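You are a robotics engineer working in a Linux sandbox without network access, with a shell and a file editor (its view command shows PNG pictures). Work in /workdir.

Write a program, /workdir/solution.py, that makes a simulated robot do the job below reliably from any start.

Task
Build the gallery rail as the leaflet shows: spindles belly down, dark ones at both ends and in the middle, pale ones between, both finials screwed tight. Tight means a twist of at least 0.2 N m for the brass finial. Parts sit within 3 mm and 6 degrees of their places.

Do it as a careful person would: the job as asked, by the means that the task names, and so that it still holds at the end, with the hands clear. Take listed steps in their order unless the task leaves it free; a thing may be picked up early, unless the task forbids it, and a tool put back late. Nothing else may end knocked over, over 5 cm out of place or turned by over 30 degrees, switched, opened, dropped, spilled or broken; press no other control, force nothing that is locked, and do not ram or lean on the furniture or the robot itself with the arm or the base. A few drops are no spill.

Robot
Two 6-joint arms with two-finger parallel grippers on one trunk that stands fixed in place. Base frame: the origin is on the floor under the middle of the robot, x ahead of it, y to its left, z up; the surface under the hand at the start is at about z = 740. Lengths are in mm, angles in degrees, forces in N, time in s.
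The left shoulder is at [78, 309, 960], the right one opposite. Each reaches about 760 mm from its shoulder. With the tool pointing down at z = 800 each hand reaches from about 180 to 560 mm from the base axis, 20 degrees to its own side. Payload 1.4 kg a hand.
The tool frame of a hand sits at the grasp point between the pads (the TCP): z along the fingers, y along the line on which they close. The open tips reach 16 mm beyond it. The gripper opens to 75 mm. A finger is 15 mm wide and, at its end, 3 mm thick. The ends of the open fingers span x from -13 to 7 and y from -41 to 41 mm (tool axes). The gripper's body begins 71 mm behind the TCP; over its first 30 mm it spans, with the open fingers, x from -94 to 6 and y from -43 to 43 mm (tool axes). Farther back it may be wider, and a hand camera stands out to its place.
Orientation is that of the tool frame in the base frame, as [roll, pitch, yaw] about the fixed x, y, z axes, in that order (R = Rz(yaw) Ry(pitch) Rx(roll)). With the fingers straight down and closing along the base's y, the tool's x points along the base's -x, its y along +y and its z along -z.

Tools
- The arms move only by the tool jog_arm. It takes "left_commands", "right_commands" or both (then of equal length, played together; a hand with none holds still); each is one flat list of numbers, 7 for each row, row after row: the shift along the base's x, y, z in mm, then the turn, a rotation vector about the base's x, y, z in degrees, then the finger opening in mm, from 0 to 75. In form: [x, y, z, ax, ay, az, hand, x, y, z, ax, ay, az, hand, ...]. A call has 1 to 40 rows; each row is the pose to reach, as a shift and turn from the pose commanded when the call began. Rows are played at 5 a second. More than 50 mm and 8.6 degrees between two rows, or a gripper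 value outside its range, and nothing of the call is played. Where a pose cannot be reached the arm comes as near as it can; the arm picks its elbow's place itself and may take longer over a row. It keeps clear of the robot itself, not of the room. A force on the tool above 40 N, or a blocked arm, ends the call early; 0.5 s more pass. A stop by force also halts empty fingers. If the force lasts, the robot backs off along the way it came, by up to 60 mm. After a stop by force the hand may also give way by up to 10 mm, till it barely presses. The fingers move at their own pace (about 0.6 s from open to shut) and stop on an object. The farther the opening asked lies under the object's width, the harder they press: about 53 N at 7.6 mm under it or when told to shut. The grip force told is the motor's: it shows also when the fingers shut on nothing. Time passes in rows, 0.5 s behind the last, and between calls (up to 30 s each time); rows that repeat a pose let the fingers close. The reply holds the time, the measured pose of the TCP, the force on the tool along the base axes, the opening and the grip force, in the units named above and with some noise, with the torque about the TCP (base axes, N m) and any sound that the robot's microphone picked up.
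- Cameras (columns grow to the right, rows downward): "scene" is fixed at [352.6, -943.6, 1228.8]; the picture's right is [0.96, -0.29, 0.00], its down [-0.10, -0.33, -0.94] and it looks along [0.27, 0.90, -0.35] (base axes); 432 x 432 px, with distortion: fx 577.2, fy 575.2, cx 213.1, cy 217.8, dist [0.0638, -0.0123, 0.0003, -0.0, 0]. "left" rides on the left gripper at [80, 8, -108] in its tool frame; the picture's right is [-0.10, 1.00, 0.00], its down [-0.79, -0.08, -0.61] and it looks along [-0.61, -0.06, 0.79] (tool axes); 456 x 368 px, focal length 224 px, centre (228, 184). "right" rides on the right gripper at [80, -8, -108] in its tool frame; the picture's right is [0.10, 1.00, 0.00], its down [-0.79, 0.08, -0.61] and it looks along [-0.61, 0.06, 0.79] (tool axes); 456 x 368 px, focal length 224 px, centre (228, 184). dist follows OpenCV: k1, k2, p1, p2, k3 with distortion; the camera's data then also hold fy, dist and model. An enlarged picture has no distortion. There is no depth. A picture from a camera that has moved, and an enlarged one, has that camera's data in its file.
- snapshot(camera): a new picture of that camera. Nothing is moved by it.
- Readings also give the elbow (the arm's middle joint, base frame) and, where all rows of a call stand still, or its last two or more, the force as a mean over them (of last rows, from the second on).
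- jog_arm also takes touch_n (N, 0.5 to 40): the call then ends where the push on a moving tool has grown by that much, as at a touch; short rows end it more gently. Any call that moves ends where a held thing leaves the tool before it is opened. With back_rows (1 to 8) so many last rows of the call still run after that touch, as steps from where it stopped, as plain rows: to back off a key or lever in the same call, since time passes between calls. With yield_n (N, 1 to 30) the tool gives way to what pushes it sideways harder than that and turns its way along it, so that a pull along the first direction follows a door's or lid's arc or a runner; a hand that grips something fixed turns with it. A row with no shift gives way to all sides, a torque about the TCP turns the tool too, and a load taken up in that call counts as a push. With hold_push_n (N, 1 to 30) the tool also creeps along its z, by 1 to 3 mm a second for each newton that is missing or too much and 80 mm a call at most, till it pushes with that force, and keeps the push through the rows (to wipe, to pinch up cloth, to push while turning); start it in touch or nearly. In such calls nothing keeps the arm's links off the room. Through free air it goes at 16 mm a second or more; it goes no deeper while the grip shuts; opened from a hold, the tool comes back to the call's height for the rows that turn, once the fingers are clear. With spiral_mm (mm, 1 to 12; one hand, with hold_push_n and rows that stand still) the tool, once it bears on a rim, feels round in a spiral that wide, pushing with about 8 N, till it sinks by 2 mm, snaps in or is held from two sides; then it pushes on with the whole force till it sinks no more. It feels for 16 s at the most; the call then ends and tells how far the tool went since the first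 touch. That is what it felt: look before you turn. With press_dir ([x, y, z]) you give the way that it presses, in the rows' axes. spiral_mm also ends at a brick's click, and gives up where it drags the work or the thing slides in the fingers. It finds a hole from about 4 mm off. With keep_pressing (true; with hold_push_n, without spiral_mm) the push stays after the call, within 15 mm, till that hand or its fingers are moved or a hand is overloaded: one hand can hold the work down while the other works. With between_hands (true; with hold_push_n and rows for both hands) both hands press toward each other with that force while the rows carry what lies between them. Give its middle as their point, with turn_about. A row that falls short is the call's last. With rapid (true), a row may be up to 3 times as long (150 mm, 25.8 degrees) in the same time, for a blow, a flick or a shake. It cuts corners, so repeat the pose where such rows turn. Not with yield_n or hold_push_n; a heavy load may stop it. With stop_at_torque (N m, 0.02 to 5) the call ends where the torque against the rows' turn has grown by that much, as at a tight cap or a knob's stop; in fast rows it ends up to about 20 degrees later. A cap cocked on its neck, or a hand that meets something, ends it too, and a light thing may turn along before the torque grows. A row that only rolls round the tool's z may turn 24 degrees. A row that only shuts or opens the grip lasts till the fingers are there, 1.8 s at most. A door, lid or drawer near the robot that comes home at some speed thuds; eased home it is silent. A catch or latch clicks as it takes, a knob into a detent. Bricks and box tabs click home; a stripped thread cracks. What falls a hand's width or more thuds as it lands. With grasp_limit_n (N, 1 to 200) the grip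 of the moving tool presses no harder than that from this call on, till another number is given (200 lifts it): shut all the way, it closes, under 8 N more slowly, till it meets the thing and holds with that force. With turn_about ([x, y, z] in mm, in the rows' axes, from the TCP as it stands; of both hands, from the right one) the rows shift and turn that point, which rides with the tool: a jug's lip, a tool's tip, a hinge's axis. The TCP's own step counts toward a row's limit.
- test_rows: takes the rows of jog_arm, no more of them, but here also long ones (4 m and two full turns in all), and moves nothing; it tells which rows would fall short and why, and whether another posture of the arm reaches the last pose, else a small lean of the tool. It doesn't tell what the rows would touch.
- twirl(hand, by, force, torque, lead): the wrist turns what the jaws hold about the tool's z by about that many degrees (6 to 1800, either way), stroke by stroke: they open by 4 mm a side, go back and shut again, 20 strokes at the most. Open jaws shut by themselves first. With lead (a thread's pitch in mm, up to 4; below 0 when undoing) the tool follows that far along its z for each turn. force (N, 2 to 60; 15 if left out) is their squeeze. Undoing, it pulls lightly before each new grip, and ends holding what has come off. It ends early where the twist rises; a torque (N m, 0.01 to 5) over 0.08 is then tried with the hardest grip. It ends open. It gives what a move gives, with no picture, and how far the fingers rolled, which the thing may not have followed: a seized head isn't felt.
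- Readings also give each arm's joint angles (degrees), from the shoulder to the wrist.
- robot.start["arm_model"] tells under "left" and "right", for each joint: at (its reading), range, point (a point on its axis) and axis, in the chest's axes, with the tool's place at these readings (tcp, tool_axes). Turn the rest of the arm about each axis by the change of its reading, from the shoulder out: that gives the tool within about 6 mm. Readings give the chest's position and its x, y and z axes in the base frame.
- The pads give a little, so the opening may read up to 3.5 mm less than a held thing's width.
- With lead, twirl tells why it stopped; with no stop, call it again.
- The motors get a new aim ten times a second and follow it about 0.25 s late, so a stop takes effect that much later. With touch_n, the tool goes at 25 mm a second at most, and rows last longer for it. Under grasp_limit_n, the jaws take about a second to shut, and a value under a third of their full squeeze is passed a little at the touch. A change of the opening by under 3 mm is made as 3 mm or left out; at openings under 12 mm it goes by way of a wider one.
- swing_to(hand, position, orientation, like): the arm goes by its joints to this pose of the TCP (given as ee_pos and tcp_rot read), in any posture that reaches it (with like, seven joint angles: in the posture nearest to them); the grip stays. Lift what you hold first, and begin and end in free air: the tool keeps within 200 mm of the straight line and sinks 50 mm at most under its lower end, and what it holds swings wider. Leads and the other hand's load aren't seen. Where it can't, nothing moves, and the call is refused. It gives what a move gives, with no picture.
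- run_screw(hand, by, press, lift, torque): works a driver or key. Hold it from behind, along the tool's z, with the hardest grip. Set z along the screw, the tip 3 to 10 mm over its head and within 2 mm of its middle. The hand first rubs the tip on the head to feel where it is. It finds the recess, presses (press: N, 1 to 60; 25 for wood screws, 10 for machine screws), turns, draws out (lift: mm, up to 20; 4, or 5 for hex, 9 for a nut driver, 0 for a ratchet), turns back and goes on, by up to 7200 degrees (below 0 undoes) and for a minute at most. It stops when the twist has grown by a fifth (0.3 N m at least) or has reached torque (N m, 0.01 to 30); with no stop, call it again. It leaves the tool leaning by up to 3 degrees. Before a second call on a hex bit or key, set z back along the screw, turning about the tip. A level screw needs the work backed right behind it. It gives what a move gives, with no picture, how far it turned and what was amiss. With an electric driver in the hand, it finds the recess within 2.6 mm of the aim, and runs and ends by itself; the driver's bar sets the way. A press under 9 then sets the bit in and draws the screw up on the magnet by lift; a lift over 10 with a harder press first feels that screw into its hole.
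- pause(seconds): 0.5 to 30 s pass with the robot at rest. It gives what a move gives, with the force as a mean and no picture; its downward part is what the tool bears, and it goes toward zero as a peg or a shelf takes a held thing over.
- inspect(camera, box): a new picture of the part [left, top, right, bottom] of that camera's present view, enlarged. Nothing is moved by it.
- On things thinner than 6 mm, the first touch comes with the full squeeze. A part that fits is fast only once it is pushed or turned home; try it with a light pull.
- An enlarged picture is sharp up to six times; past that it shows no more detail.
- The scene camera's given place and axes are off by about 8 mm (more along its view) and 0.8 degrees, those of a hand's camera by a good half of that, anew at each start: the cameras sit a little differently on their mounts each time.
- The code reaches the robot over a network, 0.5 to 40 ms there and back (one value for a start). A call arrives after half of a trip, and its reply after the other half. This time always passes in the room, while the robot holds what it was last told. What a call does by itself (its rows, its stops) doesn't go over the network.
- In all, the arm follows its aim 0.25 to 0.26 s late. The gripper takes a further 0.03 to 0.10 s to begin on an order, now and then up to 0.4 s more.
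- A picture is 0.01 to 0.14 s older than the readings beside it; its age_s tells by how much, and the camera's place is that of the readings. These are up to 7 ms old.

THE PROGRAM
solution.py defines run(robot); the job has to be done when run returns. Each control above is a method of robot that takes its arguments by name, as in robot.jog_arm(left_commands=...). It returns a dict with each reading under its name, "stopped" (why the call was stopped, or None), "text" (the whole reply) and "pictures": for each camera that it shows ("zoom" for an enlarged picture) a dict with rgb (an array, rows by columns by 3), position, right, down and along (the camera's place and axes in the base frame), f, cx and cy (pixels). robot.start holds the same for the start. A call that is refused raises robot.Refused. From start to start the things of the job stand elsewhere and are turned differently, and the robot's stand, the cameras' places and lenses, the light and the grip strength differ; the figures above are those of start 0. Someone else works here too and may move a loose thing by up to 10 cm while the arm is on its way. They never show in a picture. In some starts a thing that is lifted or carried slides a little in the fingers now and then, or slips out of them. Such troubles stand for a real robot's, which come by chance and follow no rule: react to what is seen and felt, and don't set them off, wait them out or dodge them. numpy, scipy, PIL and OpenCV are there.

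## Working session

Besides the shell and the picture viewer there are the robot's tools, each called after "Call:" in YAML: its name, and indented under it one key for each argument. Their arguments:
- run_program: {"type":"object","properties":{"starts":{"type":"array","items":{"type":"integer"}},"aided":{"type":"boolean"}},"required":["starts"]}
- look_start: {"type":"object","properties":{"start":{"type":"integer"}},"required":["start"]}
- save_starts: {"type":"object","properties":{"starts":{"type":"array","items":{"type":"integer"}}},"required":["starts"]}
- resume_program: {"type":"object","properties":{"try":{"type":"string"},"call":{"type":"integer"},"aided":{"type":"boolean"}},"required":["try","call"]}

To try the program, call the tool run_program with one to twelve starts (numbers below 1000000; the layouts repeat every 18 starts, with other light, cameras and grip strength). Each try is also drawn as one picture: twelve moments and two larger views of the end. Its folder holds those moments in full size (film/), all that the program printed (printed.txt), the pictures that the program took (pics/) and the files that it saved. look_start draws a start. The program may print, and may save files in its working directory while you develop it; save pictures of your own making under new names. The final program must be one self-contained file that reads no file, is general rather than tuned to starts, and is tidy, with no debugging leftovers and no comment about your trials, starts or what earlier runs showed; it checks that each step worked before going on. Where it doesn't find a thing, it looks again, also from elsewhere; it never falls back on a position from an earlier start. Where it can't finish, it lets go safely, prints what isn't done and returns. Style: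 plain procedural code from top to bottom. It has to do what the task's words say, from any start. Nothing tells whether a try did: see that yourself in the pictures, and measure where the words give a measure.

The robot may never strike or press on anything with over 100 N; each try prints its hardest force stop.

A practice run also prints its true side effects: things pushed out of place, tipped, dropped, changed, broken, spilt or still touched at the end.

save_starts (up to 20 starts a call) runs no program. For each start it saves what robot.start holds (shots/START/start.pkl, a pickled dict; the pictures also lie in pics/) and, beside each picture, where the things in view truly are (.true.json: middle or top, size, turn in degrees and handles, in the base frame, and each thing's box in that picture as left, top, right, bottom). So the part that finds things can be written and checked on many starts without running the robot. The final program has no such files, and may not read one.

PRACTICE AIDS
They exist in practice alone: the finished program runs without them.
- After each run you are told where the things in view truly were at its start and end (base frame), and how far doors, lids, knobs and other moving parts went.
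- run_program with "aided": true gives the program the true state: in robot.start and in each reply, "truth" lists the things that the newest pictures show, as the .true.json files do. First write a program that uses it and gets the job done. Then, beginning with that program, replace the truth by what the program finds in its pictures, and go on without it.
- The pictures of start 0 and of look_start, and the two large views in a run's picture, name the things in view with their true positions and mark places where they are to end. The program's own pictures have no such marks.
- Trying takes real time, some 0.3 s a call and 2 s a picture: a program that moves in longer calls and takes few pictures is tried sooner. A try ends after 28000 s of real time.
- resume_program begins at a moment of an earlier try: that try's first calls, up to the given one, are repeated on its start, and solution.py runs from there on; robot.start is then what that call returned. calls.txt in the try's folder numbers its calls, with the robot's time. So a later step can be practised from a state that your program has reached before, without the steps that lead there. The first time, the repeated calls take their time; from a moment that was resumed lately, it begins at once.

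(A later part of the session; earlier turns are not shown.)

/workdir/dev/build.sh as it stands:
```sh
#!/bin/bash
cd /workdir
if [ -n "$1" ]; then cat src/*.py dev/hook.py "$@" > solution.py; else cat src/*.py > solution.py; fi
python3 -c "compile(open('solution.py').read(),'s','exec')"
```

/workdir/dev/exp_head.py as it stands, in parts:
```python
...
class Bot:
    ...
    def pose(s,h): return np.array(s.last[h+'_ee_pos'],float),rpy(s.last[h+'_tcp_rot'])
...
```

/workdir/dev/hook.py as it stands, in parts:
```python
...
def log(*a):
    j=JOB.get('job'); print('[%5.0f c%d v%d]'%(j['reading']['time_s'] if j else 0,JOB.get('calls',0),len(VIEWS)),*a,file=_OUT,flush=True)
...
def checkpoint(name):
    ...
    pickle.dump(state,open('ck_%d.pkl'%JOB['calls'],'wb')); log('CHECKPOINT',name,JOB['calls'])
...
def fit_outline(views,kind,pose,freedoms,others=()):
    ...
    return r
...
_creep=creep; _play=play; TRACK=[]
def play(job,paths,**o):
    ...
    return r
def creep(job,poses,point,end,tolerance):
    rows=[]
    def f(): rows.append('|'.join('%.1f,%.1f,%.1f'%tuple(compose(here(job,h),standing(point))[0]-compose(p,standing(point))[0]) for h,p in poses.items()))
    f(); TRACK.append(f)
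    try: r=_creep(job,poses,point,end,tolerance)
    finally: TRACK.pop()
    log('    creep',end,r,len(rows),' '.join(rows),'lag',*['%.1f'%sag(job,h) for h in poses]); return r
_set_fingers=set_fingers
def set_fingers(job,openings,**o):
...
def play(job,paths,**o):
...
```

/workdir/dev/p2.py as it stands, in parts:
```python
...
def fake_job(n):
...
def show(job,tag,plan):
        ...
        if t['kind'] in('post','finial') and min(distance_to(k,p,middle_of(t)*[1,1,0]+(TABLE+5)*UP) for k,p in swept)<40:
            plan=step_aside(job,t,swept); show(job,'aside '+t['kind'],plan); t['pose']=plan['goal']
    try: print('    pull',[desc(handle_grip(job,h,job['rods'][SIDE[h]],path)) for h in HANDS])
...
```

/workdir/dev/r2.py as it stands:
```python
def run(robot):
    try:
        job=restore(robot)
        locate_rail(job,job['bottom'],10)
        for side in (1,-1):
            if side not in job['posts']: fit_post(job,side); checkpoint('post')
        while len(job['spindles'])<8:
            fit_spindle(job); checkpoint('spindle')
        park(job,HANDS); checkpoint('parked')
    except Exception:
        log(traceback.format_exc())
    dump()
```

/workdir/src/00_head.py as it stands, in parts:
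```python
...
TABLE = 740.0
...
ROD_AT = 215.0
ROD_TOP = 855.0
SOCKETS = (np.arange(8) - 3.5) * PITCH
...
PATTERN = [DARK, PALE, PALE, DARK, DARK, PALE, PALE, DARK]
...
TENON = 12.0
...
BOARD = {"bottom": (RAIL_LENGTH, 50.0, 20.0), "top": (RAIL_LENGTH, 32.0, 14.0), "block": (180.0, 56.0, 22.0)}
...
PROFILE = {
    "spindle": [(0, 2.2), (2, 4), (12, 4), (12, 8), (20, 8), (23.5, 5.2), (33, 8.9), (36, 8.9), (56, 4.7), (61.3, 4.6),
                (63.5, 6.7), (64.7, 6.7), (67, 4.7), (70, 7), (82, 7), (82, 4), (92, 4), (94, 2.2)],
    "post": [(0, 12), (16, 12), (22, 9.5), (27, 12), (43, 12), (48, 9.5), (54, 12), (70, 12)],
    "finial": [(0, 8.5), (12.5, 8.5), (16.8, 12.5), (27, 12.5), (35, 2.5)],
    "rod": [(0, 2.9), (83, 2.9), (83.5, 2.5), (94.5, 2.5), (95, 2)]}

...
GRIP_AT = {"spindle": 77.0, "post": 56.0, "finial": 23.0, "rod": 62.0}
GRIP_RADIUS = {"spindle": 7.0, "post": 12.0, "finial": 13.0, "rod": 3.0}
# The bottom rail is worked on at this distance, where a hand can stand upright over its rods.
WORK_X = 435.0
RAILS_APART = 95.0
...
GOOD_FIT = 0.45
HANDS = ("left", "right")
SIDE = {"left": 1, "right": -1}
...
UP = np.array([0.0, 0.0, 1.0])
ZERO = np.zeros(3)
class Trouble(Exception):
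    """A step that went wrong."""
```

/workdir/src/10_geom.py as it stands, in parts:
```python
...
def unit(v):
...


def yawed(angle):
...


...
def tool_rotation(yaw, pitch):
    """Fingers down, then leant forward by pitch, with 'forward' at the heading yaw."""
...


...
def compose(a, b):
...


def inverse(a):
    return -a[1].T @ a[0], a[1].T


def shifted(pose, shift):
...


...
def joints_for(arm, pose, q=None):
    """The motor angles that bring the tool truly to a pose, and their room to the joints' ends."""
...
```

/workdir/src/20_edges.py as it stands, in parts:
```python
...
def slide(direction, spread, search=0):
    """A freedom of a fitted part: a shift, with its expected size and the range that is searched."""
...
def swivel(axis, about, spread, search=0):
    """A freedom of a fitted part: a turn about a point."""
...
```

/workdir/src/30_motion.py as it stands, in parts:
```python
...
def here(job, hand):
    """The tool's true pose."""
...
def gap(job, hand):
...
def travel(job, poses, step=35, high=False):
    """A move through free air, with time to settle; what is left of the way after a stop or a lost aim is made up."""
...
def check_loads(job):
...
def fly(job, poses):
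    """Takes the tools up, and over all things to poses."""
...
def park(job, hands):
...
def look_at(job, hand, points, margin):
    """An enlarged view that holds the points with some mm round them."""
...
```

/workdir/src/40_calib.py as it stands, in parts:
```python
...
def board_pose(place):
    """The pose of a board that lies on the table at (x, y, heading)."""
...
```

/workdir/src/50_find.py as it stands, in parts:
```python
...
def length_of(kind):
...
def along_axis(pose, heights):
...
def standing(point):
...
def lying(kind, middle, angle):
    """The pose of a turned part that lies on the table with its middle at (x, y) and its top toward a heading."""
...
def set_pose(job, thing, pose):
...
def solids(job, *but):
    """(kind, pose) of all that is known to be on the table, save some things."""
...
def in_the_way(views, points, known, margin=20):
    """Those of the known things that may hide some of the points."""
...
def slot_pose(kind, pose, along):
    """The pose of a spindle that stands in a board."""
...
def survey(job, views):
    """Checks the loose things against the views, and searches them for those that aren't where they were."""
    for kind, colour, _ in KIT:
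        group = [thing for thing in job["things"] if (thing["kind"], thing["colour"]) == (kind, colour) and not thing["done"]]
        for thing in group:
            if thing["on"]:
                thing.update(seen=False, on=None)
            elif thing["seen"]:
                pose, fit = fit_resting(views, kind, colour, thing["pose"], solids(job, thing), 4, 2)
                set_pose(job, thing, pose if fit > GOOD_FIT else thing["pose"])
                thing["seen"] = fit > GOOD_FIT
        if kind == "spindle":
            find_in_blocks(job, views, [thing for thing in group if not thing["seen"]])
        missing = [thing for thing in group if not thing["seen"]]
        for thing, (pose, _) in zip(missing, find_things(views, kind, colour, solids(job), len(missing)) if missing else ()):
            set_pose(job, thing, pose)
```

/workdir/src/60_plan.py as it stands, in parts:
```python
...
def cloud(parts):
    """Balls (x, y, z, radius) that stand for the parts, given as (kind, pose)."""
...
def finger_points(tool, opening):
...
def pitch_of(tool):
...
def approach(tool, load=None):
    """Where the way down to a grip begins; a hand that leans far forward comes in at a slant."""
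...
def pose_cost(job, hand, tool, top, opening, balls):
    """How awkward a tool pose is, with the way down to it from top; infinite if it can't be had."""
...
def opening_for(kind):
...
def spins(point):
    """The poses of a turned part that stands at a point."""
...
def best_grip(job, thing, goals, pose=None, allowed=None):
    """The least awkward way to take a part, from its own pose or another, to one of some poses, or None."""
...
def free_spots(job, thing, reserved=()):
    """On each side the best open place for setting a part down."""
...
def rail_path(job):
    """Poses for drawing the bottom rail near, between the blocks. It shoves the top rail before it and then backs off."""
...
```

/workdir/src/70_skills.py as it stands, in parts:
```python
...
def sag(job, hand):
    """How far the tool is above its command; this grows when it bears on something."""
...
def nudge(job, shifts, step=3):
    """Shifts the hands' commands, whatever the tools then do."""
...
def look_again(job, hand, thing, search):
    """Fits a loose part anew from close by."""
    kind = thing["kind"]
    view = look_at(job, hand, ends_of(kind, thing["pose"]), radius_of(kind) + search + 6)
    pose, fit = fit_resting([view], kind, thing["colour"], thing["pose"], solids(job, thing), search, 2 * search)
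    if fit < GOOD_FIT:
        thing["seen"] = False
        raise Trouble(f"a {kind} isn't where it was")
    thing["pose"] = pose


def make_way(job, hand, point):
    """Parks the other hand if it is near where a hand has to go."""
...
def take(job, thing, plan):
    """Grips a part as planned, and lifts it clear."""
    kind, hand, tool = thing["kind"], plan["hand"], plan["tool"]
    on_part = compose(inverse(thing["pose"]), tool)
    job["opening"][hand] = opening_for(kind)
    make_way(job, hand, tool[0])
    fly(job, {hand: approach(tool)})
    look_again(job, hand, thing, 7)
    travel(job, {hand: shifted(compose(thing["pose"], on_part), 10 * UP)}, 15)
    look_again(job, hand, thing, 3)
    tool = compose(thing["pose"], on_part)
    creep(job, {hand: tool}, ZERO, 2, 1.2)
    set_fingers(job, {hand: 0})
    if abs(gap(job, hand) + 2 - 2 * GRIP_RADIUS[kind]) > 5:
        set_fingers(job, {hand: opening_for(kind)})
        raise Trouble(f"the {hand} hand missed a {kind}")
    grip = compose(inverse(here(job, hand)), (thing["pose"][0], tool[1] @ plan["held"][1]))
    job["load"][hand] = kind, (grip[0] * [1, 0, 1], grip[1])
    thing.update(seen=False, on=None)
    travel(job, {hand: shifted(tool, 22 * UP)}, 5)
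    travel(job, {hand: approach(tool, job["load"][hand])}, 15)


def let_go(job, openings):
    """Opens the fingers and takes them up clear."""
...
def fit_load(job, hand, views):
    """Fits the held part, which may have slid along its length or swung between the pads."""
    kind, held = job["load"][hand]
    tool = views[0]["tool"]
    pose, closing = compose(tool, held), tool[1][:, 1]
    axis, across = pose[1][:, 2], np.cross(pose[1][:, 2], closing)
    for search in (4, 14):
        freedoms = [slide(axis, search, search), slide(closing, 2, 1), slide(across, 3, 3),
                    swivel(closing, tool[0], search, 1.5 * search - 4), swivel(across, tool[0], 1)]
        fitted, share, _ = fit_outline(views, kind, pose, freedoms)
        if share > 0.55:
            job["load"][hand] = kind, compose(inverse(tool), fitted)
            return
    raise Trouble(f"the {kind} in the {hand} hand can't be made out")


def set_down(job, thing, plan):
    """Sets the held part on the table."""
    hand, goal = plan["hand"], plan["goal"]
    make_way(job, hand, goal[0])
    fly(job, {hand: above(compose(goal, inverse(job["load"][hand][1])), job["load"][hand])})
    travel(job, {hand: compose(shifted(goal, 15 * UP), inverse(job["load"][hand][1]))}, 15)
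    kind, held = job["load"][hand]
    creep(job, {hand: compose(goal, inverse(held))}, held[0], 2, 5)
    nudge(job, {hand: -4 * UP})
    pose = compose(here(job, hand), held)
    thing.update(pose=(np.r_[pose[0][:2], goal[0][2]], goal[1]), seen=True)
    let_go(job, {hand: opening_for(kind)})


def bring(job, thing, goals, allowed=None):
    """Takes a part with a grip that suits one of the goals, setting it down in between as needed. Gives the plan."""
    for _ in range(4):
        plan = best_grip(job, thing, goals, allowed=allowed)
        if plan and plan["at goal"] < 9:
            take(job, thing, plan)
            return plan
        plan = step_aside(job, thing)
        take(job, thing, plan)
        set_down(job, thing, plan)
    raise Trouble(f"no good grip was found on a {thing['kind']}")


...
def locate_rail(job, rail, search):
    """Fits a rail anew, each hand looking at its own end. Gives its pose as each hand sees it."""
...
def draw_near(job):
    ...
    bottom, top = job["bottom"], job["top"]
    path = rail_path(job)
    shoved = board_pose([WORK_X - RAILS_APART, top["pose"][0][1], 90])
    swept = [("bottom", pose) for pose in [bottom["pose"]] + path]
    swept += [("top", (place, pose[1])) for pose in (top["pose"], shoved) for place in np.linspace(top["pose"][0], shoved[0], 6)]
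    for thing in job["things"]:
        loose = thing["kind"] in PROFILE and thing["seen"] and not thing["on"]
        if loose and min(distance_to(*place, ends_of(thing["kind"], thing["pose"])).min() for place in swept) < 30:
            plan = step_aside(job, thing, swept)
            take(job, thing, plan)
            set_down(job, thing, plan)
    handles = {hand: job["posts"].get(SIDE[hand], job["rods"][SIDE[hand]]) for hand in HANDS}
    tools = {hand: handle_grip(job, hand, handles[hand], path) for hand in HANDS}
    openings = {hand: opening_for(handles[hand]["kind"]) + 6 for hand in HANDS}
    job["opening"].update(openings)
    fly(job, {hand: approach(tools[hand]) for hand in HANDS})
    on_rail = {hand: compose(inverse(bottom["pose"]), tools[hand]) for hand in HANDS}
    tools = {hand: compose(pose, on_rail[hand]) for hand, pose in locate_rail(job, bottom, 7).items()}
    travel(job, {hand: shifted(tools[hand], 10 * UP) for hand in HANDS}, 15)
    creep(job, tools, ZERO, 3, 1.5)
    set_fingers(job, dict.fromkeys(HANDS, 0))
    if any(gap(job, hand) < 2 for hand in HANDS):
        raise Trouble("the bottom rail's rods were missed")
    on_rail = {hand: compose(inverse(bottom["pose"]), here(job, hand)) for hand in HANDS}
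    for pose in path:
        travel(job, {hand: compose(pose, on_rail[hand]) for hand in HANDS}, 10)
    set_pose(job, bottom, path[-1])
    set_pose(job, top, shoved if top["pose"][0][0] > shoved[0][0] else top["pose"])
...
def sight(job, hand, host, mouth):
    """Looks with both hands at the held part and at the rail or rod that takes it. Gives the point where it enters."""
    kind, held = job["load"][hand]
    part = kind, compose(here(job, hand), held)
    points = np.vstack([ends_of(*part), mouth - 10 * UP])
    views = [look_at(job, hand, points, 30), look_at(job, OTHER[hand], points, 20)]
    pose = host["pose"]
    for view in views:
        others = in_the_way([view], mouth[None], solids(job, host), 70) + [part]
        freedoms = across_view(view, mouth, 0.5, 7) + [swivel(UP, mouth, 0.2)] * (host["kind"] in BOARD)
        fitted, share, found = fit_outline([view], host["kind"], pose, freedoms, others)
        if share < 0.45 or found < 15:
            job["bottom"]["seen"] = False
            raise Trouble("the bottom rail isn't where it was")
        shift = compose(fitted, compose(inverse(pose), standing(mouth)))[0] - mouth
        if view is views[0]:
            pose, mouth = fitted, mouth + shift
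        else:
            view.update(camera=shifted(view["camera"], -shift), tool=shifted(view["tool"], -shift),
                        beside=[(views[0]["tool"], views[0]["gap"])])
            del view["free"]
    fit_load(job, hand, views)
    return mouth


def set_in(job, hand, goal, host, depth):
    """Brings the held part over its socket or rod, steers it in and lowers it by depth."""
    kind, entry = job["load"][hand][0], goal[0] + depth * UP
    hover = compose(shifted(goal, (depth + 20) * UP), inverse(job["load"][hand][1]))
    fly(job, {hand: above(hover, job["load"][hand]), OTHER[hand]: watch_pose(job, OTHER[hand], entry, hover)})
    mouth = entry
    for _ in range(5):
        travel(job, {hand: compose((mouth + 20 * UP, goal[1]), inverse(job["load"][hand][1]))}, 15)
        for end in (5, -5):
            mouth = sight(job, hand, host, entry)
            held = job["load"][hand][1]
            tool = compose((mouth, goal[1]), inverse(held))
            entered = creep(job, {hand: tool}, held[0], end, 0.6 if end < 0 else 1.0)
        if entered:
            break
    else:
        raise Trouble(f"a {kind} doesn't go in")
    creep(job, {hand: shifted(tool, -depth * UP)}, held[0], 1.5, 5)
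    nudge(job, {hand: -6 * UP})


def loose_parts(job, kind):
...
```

```bash
cd /workdir && cat > dev/ed.py <<'E'
def sub(f,a,b):
    f='/workdir/src/'+f if not f.startswith(('/','dev/')) else f
    s=open(f).read(); assert s.count(a)==1,(f,a[:60],s.count(a)); open(f,'w').write(s.replace(a,b))
def func(f,name,new):
    """replace a whole top-level function"""
    import re
    f='/workdir/src/'+f; s=open(f).read()
    m=re.search(r'^def %s\(.*?(?=^\n\n|\Z)'%name,s,re.S|re.M); assert m,name
    open(f,'w').write(s[:m.start()]+new.strip('\n')+'\n'+s[m.end():])
E
python3 - <<'E'
exec(open('/workdir/dev/ed.py').read())
sub('00_head.py','[(0, 2.9), (83, 2.9), (83.5, 2.5), (94.5, 2.5), (95, 2)]','[(0, 2.9), (95, 2.9)]')
func('70_skills.py','creep','''
def misses_of(job, poses, point):
    """How far a point on each tool is from its place in a pose. Hands that share a rail share their miss along it."""
    misses = {hand: compose(here(job, hand), standing(point))[0] - compose(pose, standing(point))[0] for hand, pose in poses.items()}
    if len(poses) == len(job["load"]) == 2:
        along = unit(poses["left"][0] - poses["right"][0])
        excess = along * ((misses["left"] - misses["right"]) @ along) / 2
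        misses = {hand: misses[hand] - SIDE[hand] * excess for hand in HANDS}
    return misses


def steer(job, misses, rises):
    """One step that works off some of the tools' sideways misses."""
    play(job, {hand: [shifted(job["command"][hand], np.r_[np.clip(-0.7 * miss[:2], -2.5, 2.5), rises[hand]])]
               for hand, miss in misses.items()})
    check_loads(job)


def wiggle(job, hands, radius):
    circles = [radius * yawed(angle)[:, 0] for angle in range(0, 720, 60)] + [ZERO]
    play(job, {hand: [shifted(job["command"][hand], shift) for shift in circles] for hand in hands})


def creep(job, poses, point, end, tolerance):
    """Lowers the tools step by step, steering a point on each over its place in a pose, till it is end mm above it.

    The joints stick and lag, so each step goes by the readings. What catches on an edge is wiggled.
    Tells whether the points got there.
    """
    radii = [1.5, 2, 2.5, 3, 4]
    for _ in range(50):
        misses = misses_of(job, poses, point)
        aligned = all(np.linalg.norm(miss[:2]) < tolerance or miss[2] < -2 for miss in misses.values())
        if aligned and all(miss[2] < end for miss in misses.values()):
            return True
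        if any(sag(job, hand) > 9 and miss[2] > end for hand, miss in misses.items()):
            if not radii:
                return False
            wiggle(job, poses, radii.pop(0))
            misses = misses_of(job, poses, point)
        steer(job, misses, {hand: -np.clip(0.6 * (miss[2] - max(end, 0) - 2), 1.2, 7)
                            * (miss[2] > end and (aligned or miss[2] > max(end, 0) + 4) and sag(job, hand) < 11)
                            for hand, miss in misses.items()})
    return False


def ease_up(job, poses, height):
    """Raises the tools straight over poses, step by step."""
    for _ in range(12):
        misses = misses_of(job, poses, ZERO)
        if all(miss[2] > height for miss in misses.values()):
            return
        steer(job, misses, dict.fromkeys(poses, 4))
''')
sub('70_skills.py','''    thing["pose"] = pose


def make_way''','''    if thing["on"]:
        set_pose(job, thing["on"], shifted(thing["on"]["pose"], pose[0] - thing["pose"][0]))
    thing["pose"] = pose


def make_way''')
sub('70_skills.py','look_again(job, hand, thing, 7)','look_again(job, hand, thing, 9)')
sub('70_skills.py','''    travel(job, {hand: shifted(tool, 22 * UP)}, 5)
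''','''    ease_up(job, {hand: tool}, TENON if kind == "spindle" else 3)
''')
sub('70_skills.py','if share > 0.55:','if share > 0.5:')
sub('70_skills.py','in_the_way([view], mouth[None], solids(job, host), 70) + [part]','in_the_way([view], mouth[None], solids(job, host), 130) + [part]')
sub('70_skills.py','if share < 0.45 or found < 15:','if share < 0.35 or found < 15:')
func('60_plan.py','step_aside','''
def step_aside(job, thing, goals=None, reserved=()):
    """A plan that stands a part on an open place, or else lays it there so that it can be taken to one of the goals."""
    spots = free_spots(job, thing, reserved)
    on_end = [pose for spot in spots for pose in spins(spot)]
    plan = best_grip(job, thing, on_end) if thing["kind"] != "spindle" else None
    if plan is None:
        on_side = [lying(thing["kind"], spot, angle) for spot in spots for angle in range(0, 360, 30)]
        onward = [(best_grip(job, thing, (goals if thing["kind"] == "spindle" else on_end)[::2], pose), pose) for pose in on_side]
        onward = sorted((pair for pair in onward if pair[0]), key=lambda pair: pair[0]["cost"])
        plan = next(filter(None, (best_grip(job, thing, [pose]) for _, pose in onward)), None)
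    if plan is None:
        raise Trouble(f"a {thing['kind']} can't be gripped where it is")
    return plan
''')
sub('70_skills.py','plan = step_aside(job, thing)\n','plan = step_aside(job, thing, goals)\n')
sub('70_skills.py','step_aside(job, thing, swept)','step_aside(job, thing, reserved=swept)')
sub('dev/p2.py','step_aside(job,t,swept)','step_aside(job,t,reserved=swept)')
E
cat > dev/p5.py <<'E'
__name__='x'
exec(open('dev/p2.py').read())
def staged(n):
    job=fake_job(n); path=rail_path(job); top=job['top']['pose']; job['spindles']={}
    set_pose(job,job['bottom'],path[-1]); set_pose(job,job['top'],board_pose([WORK_X-RAILS_APART,top[0][1],90]))
    for side in(1,-1):
        t=max((t for t in job['things'] if t['kind']=='post' and not t['done']),key=lambda t:side*t['pose'][0][1]); t.update(done=True,pose=job['rods'][side]['pose'])
    return job
for n in map(int,sys.argv[1:]):
    job=staged(n); rail=job['bottom']; print(n,rail['pose'][0]); t0=time.time()
    while len(job['spindles'])<8:
        thing = min(loose_parts(job, "spindle"), key=lambda spindle: spindle["pose"][0][0] - 1000 * (spindle["pose"][0][1] > rail["pose"][0][1]))
        side = np.sign(thing["pose"][0][1] - rail["pose"][0][1])
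        number = max((i for i, colour in enumerate(PATTERN) if colour == thing["colour"] and i not in job["spindles"]), key=lambda i: side * SOCKETS[i])
        goals=spins(slot_pose("bottom", rail["pose"], SOCKETS[number])[0]); plan=best_grip(job,thing,goals)
        if not plan or plan['cost']>8: show(job,'spindle %d'%number,plan)
        thing.update(done=True,pose=goals[0]); job['spindles'][number]=thing
    print('   %.0fs'%(time.time()-t0))
E
(python3 dev/p5.py 0 1 2 3 4 5 6 7 8 > out/a.txt &  python3 dev/p5.py 9 10 11 12 13 14 15 16 17 > out/b.txt; wait); cat out/a.txt out/b.txt
```

```text
0 [435.   0. 740.]
   14s
1 [435.  10. 740.]
   15s
2 [435. -70. 740.]
   16s
3 [435. -70. 740.]
   16s
4 [ 435. -110.  740.]
    spindle 5 8/5 left (640,209) yaw -15 pitch 43 e76 -> (435,-38) yaw -30 pitch 43 e104 
   16s
5 [435.  50. 740.]
   14s
6 [435.   0. 740.]
   14s
7 [435. -40. 740.]
   14s
8 [435. -40. 740.]
   13s
9 [435. -10. 740.]
   14s
10 [435.  90. 740.]
   18s
11 [435.   0. 740.]
   14s
12 [435.  60. 740.]
   17s
13 [435.   0. 740.]
   14s
14 [ 435. -110.  740.]
   16s
15 [435. -10. 740.]
   15s
16 [435. -50. 740.]
   14s
17 [435. -20. 740.]
   14s
```

```bash
cd /workdir && python3 - <<'E'
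exec(open('/workdir/dev/ed.py').read())
func('70_skills.py','misses_of','''
def misses_of(job, aims):
    """How far the tools are from their aims, each given as (a point in the tool, the place where it belongs)."""
    misses = {hand: placed(here(job, hand), point) - place for hand, (point, place) in aims.items()}
    if len(aims) == len(job["load"]) == 2:
        # Hands that hold one rail can't work off different misses along it.
        along = unit(aims["left"][1] - aims["right"][1])
        excess = along * ((misses["left"] - misses["right"]) @ along) / 2
        misses = {hand: misses[hand] - SIDE[hand] * excess for hand in HANDS}
    return misses
''')
f='70_skills.py'
s=open('src/'+f).read()
s=s.replace('def creep(job, poses, point, end, tolerance):','def creep(job, aims, end, tolerance):').replace('misses_of(job, poses, point)','misses_of(job, aims)').replace('wiggle(job, poses, radii','wiggle(job, aims, radii')
s=s.replace('steering a point on each over its place in a pose, till it is end mm above it','steering them over their aims, till they are end mm above them').replace('Tells whether the points got there','Tells whether they got there')
open('src/'+f,'w').write(s)
func(f,'ease_up','''
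def ease_up(job, hands, height):
    """Raises the tools straight up, step by step."""
    aims = {hand: (ZERO, here(job, hand)[0]) for hand in hands}
    for _ in range(12):
        misses = misses_of(job, aims)
        if all(miss[2] > height for miss in misses.values()):
            return
        steer(job, misses, dict.fromkeys(hands, 4))
''')
sub(f,'ease_up(job, {hand: tool},','ease_up(job, [hand],')
sub(f,'creep(job, {hand: tool}, ZERO, 2, 1.2)','creep(job, {hand: (ZERO, tool[0])}, 2, 1.2)')
sub(f,'creep(job, {hand: compose(goal, inverse(held))}, held[0], 2, 5)','creep(job, {hand: (held[0], goal[0])}, 2, 5)')
sub(f,'creep(job, tools, ZERO, 3, 1.5)','creep(job, {hand: (ZERO, tools[hand][0]) for hand in HANDS}, 3, 1.5)')
sub(f,'''            held = job["load"][hand][1]
            tool = compose((mouth, goal[1]), inverse(held))
            entered = creep(job, {hand: tool}, held[0], end, 0.6 if end < 0 else 1.0)
''','''            foot = job["load"][hand][1][0]
            entered = creep(job, {hand: (foot, mouth)}, end, 0.6 if end < 0 else 1.0)
''')
sub(f,'creep(job, {hand: shifted(tool, -depth * UP)}, held[0], 1.5, 5)','creep(job, {hand: (foot, mouth - depth * UP)}, 1.5, 5)')
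sub('10_geom.py','''def inverse(a):''','''def placed(pose, points):
    return pose[0] + points @ pose[1].T


def inverse(a):''')
sub('00_head.py','"rod": 3.0}','"rod": 3.0, "top": 16.0}')
sub('00_head.py','''    "rod": [(0, 2.9), (95, 2.9)]}
''','''    "rod": [(0, 2.9), (95, 2.9)]}
# A post with its rod standing out of it.
PROFILE["stem"] = PROFILE["post"] + [(70, 2.9), (95, 2.9)]
''')
open('src/75_top.py','w').write('''# ---------------------------------------------------------------- the top rail

def seat_of_top(job):
    return shifted(job["bottom"]["pose"], (BOARD["bottom"][2] + length_of("post")) * UP)


def end_grip(job, hand, poses):
    """The best pose, in the top rail's frame, for a tool that holds it across near one end through some poses."""
    balls, options = cloud(solids(job, job["top"])), []
    for along, pitch in itertools.product((130, 150, 170, 190), range(0, 41, 8)):
        grip = np.array([SIDE[hand] * along, 0, 0.0]), tool_rotation(90 + SIDE[hand] * 90, pitch)
        grip = shifted(grip, (3 - finger_points(grip, 0)[:, 2].min()) * UP)
        tools = [compose(pose, grip) for pose in poses]
        beyond = abs(compose(grip, job["arm"][hand]["mount"])[0][0]) - ROD_AT
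        cost = sum(pose_cost(job, hand, tool, shifted(tool, 45 * UP), opening_for("top"), balls) for tool in tools)
        options.append((cost + abs(beyond - 25) / 8, grip))
    cost, grip = min(options, key=lambda option: option[0])
    if cost == np.inf:
        raise Trouble("the top rail can't be gripped where it is")
    return grip


def carry_top(job, pose, step):
    travel(job, {hand: compose(pose, inverse(job["load"][hand][1])) for hand in HANDS}, step)


def take_top(job):
    """Grips the top rail with both hands and lifts it over the gallery's height."""
    top = job["top"]
    job["opening"].update(dict.fromkeys(HANDS, opening_for("top")))
    grips = {hand: end_grip(job, hand, [top["pose"], seat_of_top(job)]) for hand in HANDS}
    fly(job, {hand: approach(compose(top["pose"], grips[hand])) for hand in HANDS})
    locate_rail(job, top, 22)
    travel(job, {hand: shifted(compose(top["pose"], grips[hand]), 22 * UP) for hand in HANDS}, 15)
    seen = locate_rail(job, top, 4)
    creep(job, {hand: (ZERO, placed(seen[hand], grips[hand][0])) for hand in HANDS}, 1, 1.2)
    set_fingers(job, dict.fromkeys(HANDS, 0))
    if any(abs(gap(job, hand) + 2 - BOARD["top"][1]) > 4 for hand in HANDS):
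        raise Trouble("the top rail was missed")
    job["load"].update({hand: ("top", compose(inverse(here(job, hand)), seen[hand])) for hand in HANDS})
    top["seen"] = False
    carry_top(job, shifted(top["pose"], (ROD_TOP + 22 - TABLE) * UP), 12)


def sight_end(job, hand):
    """Looks at the held rail's end and at the rod beside it. Gives the aim that brings the rail's hole onto the rod."""
    hole, rod = SIDE[hand] * ROD_AT * np.eye(3)[0], job["rods"][SIDE[hand]]["pose"]
    rail = compose(here(job, hand), job["load"][hand][1])
    view = look_at(job, hand, np.array([placed(rail, hole), placed(rail, 0.8 * hole), along_axis(rod, 75)]), 24)
    lengthwise, across, _ = rail[1].T
    freedoms = [slide(lengthwise, 8, 14), slide(across, 3, 3), slide(UP, 1), swivel(across, view["tool"][0], 0.5),
                swivel(UP, view["tool"][0], 0.5)]
    rail, share, _ = fit_outline([view], "top", rail, freedoms)
    if share < GOOD_FIT:
        raise Trouble(f"the top rail in the {hand} hand can't be made out")
    job["load"][hand] = "top", compose(inverse(view["tool"]), rail)
    rod, share, _ = fit_outline([view], "stem", rod, [slide(way, 6, 8) for way in np.eye(3)[:2]], [("top", rail)])
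    if share < GOOD_FIT:
        job["bottom"]["seen"] = False
        raise Trouble("the bottom rail isn't where it was")
    return placed(job["load"][hand][1], hole), along_axis(rod, length_of("rod"))


def fit_top(job):
    """Sets the top rail on the rods and the spindles, and presses it home."""
    if not job["load"]:
        take_top(job)
    seat = seat_of_top(job)
    drop = ROD_TOP - seat[0][2]
    for _ in range(4):
        carry_top(job, shifted(seat, (drop + 14) * UP + 45 * seat[1][:, 1]), 10)
        aims = {hand: sight_end(job, hand) for hand in HANDS}
        carry_top(job, shifted(seat, (drop + 14) * UP), 8)
        if creep(job, aims, -6, 0.6) and creep(job, {hand: (point, place - drop * UP) for hand, (point, place) in aims.items()}, 1.5, 5):
            break
        ease_up(job, HANDS, 28)
    else:
        raise Trouble("the top rail doesn't go on")
    nudge(job, dict.fromkeys(HANDS, -10 * UP))
    job["top"].update(pose=seat, seen=True, on=job["bottom"], done=True)
    let_go(job, dict.fromkeys(HANDS, opening_for("top")))


''')
s=open('dev/hook.py').read()
a=s.index('def creep(job,poses'); b=s.index('_set_fingers=')
s=s[:a]+'''def creep(job,aims,end,tolerance):
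    rows=[]
    def f(): rows.append('|'.join('%.1f,%.1f,%.1f'%tuple(placed(here(job,h),p)-q) for h,(p,q) in aims.items()))
    f(); TRACK.append(f); TROWS[0]=rows
    try: r=_creep(job,aims,end,tolerance)
    finally: TRACK.pop()
    log('    creep',end,r,len(rows),' '.join(rows),'lag',*['%.1f'%sag(job,h) for h in aims]); return r
TROWS=[[]]; _wiggle=wiggle
def wiggle(job,hands,radius):
    TROWS[0].append('W%.1f'%radius); return _wiggle(job,hands,radius)
_ease_up=ease_up
def ease_up(job,hands,height):
    rows=[]; p0={h:here(job,h)[0] for h in hands}
    def f(): rows.append('|'.join('%.1f,%.1f,%.1f'%tuple(here(job,h)[0]-p0[h]) for h in hands))
    TRACK.append(f)
    try: _ease_up(job,hands,height)
    finally: TRACK.pop()
    log('    ease_up',' '.join(rows))
'''+s[b:]
open('dev/hook.py','w').write(s)
sub('dev/r2.py',"        park(job,HANDS)","        if not job['top']['done']: fit_top(job); checkpoint('top')\n        park(job,HANDS)")
E
cat > dev/p6.py <<'E'
import sys; args=sys.argv[1:]; sys.argv=sys.argv[:1]
exec(open('dev/p5.py').read())
for n in map(int,args):
    job=staged(n); rail=job['bottom']; k=0
    for t in job['things']:
        if t['kind']=='spindle': t.update(done=True,pose=slot_pose('bottom',rail['pose'],SOCKETS[k])); k+=1
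    out=[]
    for h in HANDS:
        try:
            g=end_grip(job,h,[job['top']['pose'],seat_of_top(job)])
            out.append('%s pitch %.0f q %s'%(g[0].round(),pitch_of(g),[joints_for(job['arm'][h],compose(shifted(p,z*UP),g))[0].round()[2:].tolist() for p,z in((job['top']['pose'],0),(seat_of_top(job),45))]))
        except Trouble as e: out.append(str(e))
    print(n,rail['pose'][0][1],job['top']['pose'][0][1],*out)
E
python3 dev/p6.py 0 2 4 5 7 10 12 14; dev/build.sh dev/r2.py
```

```text
0 0.0 2.0 [130.   0.  20.] pitch 16 q [[123.0, 20.0, 76.0, -59.0], [84.0, 59.0, 75.0, -65.0]] [-130.    0.   20.] pitch 16 q [[123.0, 20.0, 76.0, -58.0], [84.0, 59.0, 75.0, -65.0]]
2 -70.0 -79.0 [130.   0.  20.] pitch 16 q [[111.0, 23.0, 78.0, -48.0], [72.0, 61.0, 76.0, -57.0]] [-130.    0.   20.] pitch 16 q [[130.0, 20.0, 75.0, -72.0], [90.0, 59.0, 74.0, -75.0]]
4 -110.0 -76.0 [130.   0.  20.] pitch 16 q [[111.0, 23.0, 78.0, -48.0], [63.0, 64.0, 77.0, -52.0]] [-130.    0.   20.] pitch 16 q [[130.0, 20.0, 75.0, -71.0], [92.0, 60.0, 74.0, -81.0]]
5 50.0 35.0 [130.   0.  20.] pitch 16 q [[127.0, 20.0, 75.0, -64.0], [89.0, 59.0, 75.0, -72.0]] [-130.    0.   20.] pitch 16 q [[118.0, 21.0, 77.0, -53.0], [76.0, 60.0, 76.0, -59.0]]
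7 -40.0 -55.0 [130.   0.  20.] pitch 16 q [[115.0, 22.0, 77.0, -51.0], [78.0, 59.0, 76.0, -60.0]] [-130.    0.   20.] pitch 16 q [[129.0, 20.0, 75.0, -68.0], [88.0, 59.0, 75.0, -71.0]]
10 90.0 97.0 [130.   0.  20.] pitch 16 q [[131.0, 21.0, 74.0, -76.0], [91.0, 60.0, 74.0, -78.0]] [-130.    0.   20.] pitch 16 q [[107.0, 24.0, 78.0, -46.0], [68.0, 62.0, 77.0, -55.0]]
12 60.0 46.0 [130.   0.  20.] pitch 16 q [[128.0, 20.0, 75.0, -66.0], [90.0, 59.0, 74.0, -74.0]] [-130.    0.   20.] pitch 16 q [[116.0, 21.0, 77.0, -52.0], [74.0, 60.0, 76.0, -58.0]]
14 -110.0 -81.0 [130.   0.  20.] pitch 16 q [[110.0, 23.0, 78.0, -47.0], [63.0, 64.0, 77.0, -53.0]] [-130.    0.   20.] pitch 16 q [[130.0, 20.0, 75.0, -72.0], [92.0, 60.0, 74.0, -81.0]]
```

Call:
resume_program:
  try: "024_start7"
  call: 154

```text
start 7: the program ran to its end; ended at 722 s after 580 calls; force stops 0; side effects: gallery cap is still touched; picture: runs/027_start7/film.png
truly, at the start (base frame, mm): bottom rail middle [599.0, -46.0, 798.0], turned -96.0 degrees; top rail middle [435.0, -55.0, 747.0], turned -89.0 degrees; end post middle [505.0, 189.0, 775.0], turned -50.0 degrees; end post middle [365.0, -156.0, 775.0], turned 176.0 degrees; dark spindle middle [522.0, 255.0, 797.0], turned -85.0 degrees; pale spindle middle [566.0, 259.0, 797.0], turned -85.0 degrees; pale spindle middle [581.0, -352.0, 797.0], turned -96.0 degrees; dark spindle middle [538.0, -347.0, 797.0], turned -96.0 degrees; dark spindle middle [609.0, 263.0, 797.0], turned -85.0 degrees; pale spindle middle [494.0, -343.0, 797.0], turned -96.0 degrees; pale spindle middle [653.0, 267.0, 797.0], turned -85.0 degrees; dark spindle middle [625.0, -357.0, 797.0], turned -96.0 degrees; brass finial middle [499.0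, 374.0, 757.0], turned -56.0 degrees; brass finial middle [507.0, -430.0, 757.0], turned -89.0 degrees; spindle block middle [588.0, 261.0, 751.0], turned -85.0 degrees; spindle block middle [560.0, -350.0, 751.0], turned -96.0 degrees
truly, at the end (base frame, mm): bottom rail middle [417.0, -37.0, 798.0], turned -89.0 degrees; top rail middle [372.0, -38.0, 874.0], turned -90.0 degrees; end post middle [415.0, 177.0, 795.0], turned -48.0 degrees; end post middle [420.0, -252.0, 795.0], turned 158.0 degrees; dark spindle middle [416.0, 130.0, 795.0], turned -112.0 degrees; pale spindle middle [417.0, 82.0, 795.0], turned -114.0 degrees; pale spindle middle [418.0, -109.0, 795.0], turned -66.0 degrees; dark spindle middle [419.0, -205.0, 795.0], turned -82.0 degrees; dark spindle middle [418.0, -14.0, 795.0], turned -129.0 degrees; pale spindle middle [418.0, -157.0, 795.0], turned -82.0 degrees; pale spindle middle [417.0, 34.0, 795.0], turned -114.0 degrees; dark spindle middle [418.0, -61.0, 795.0], turned -67.0 degrees; brass finial middle [499.0, 374.0, 757.0], turned -56.0 degrees; brass finial middle [507.0, -430.0, 757.0], turned -89.0 degrees; spindle block middle [558.0, -350.0, 751.0], turned -96.0 degrees; spindle block middle [583.0, 261.0, 751.0], turned -85.0 degrees
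```

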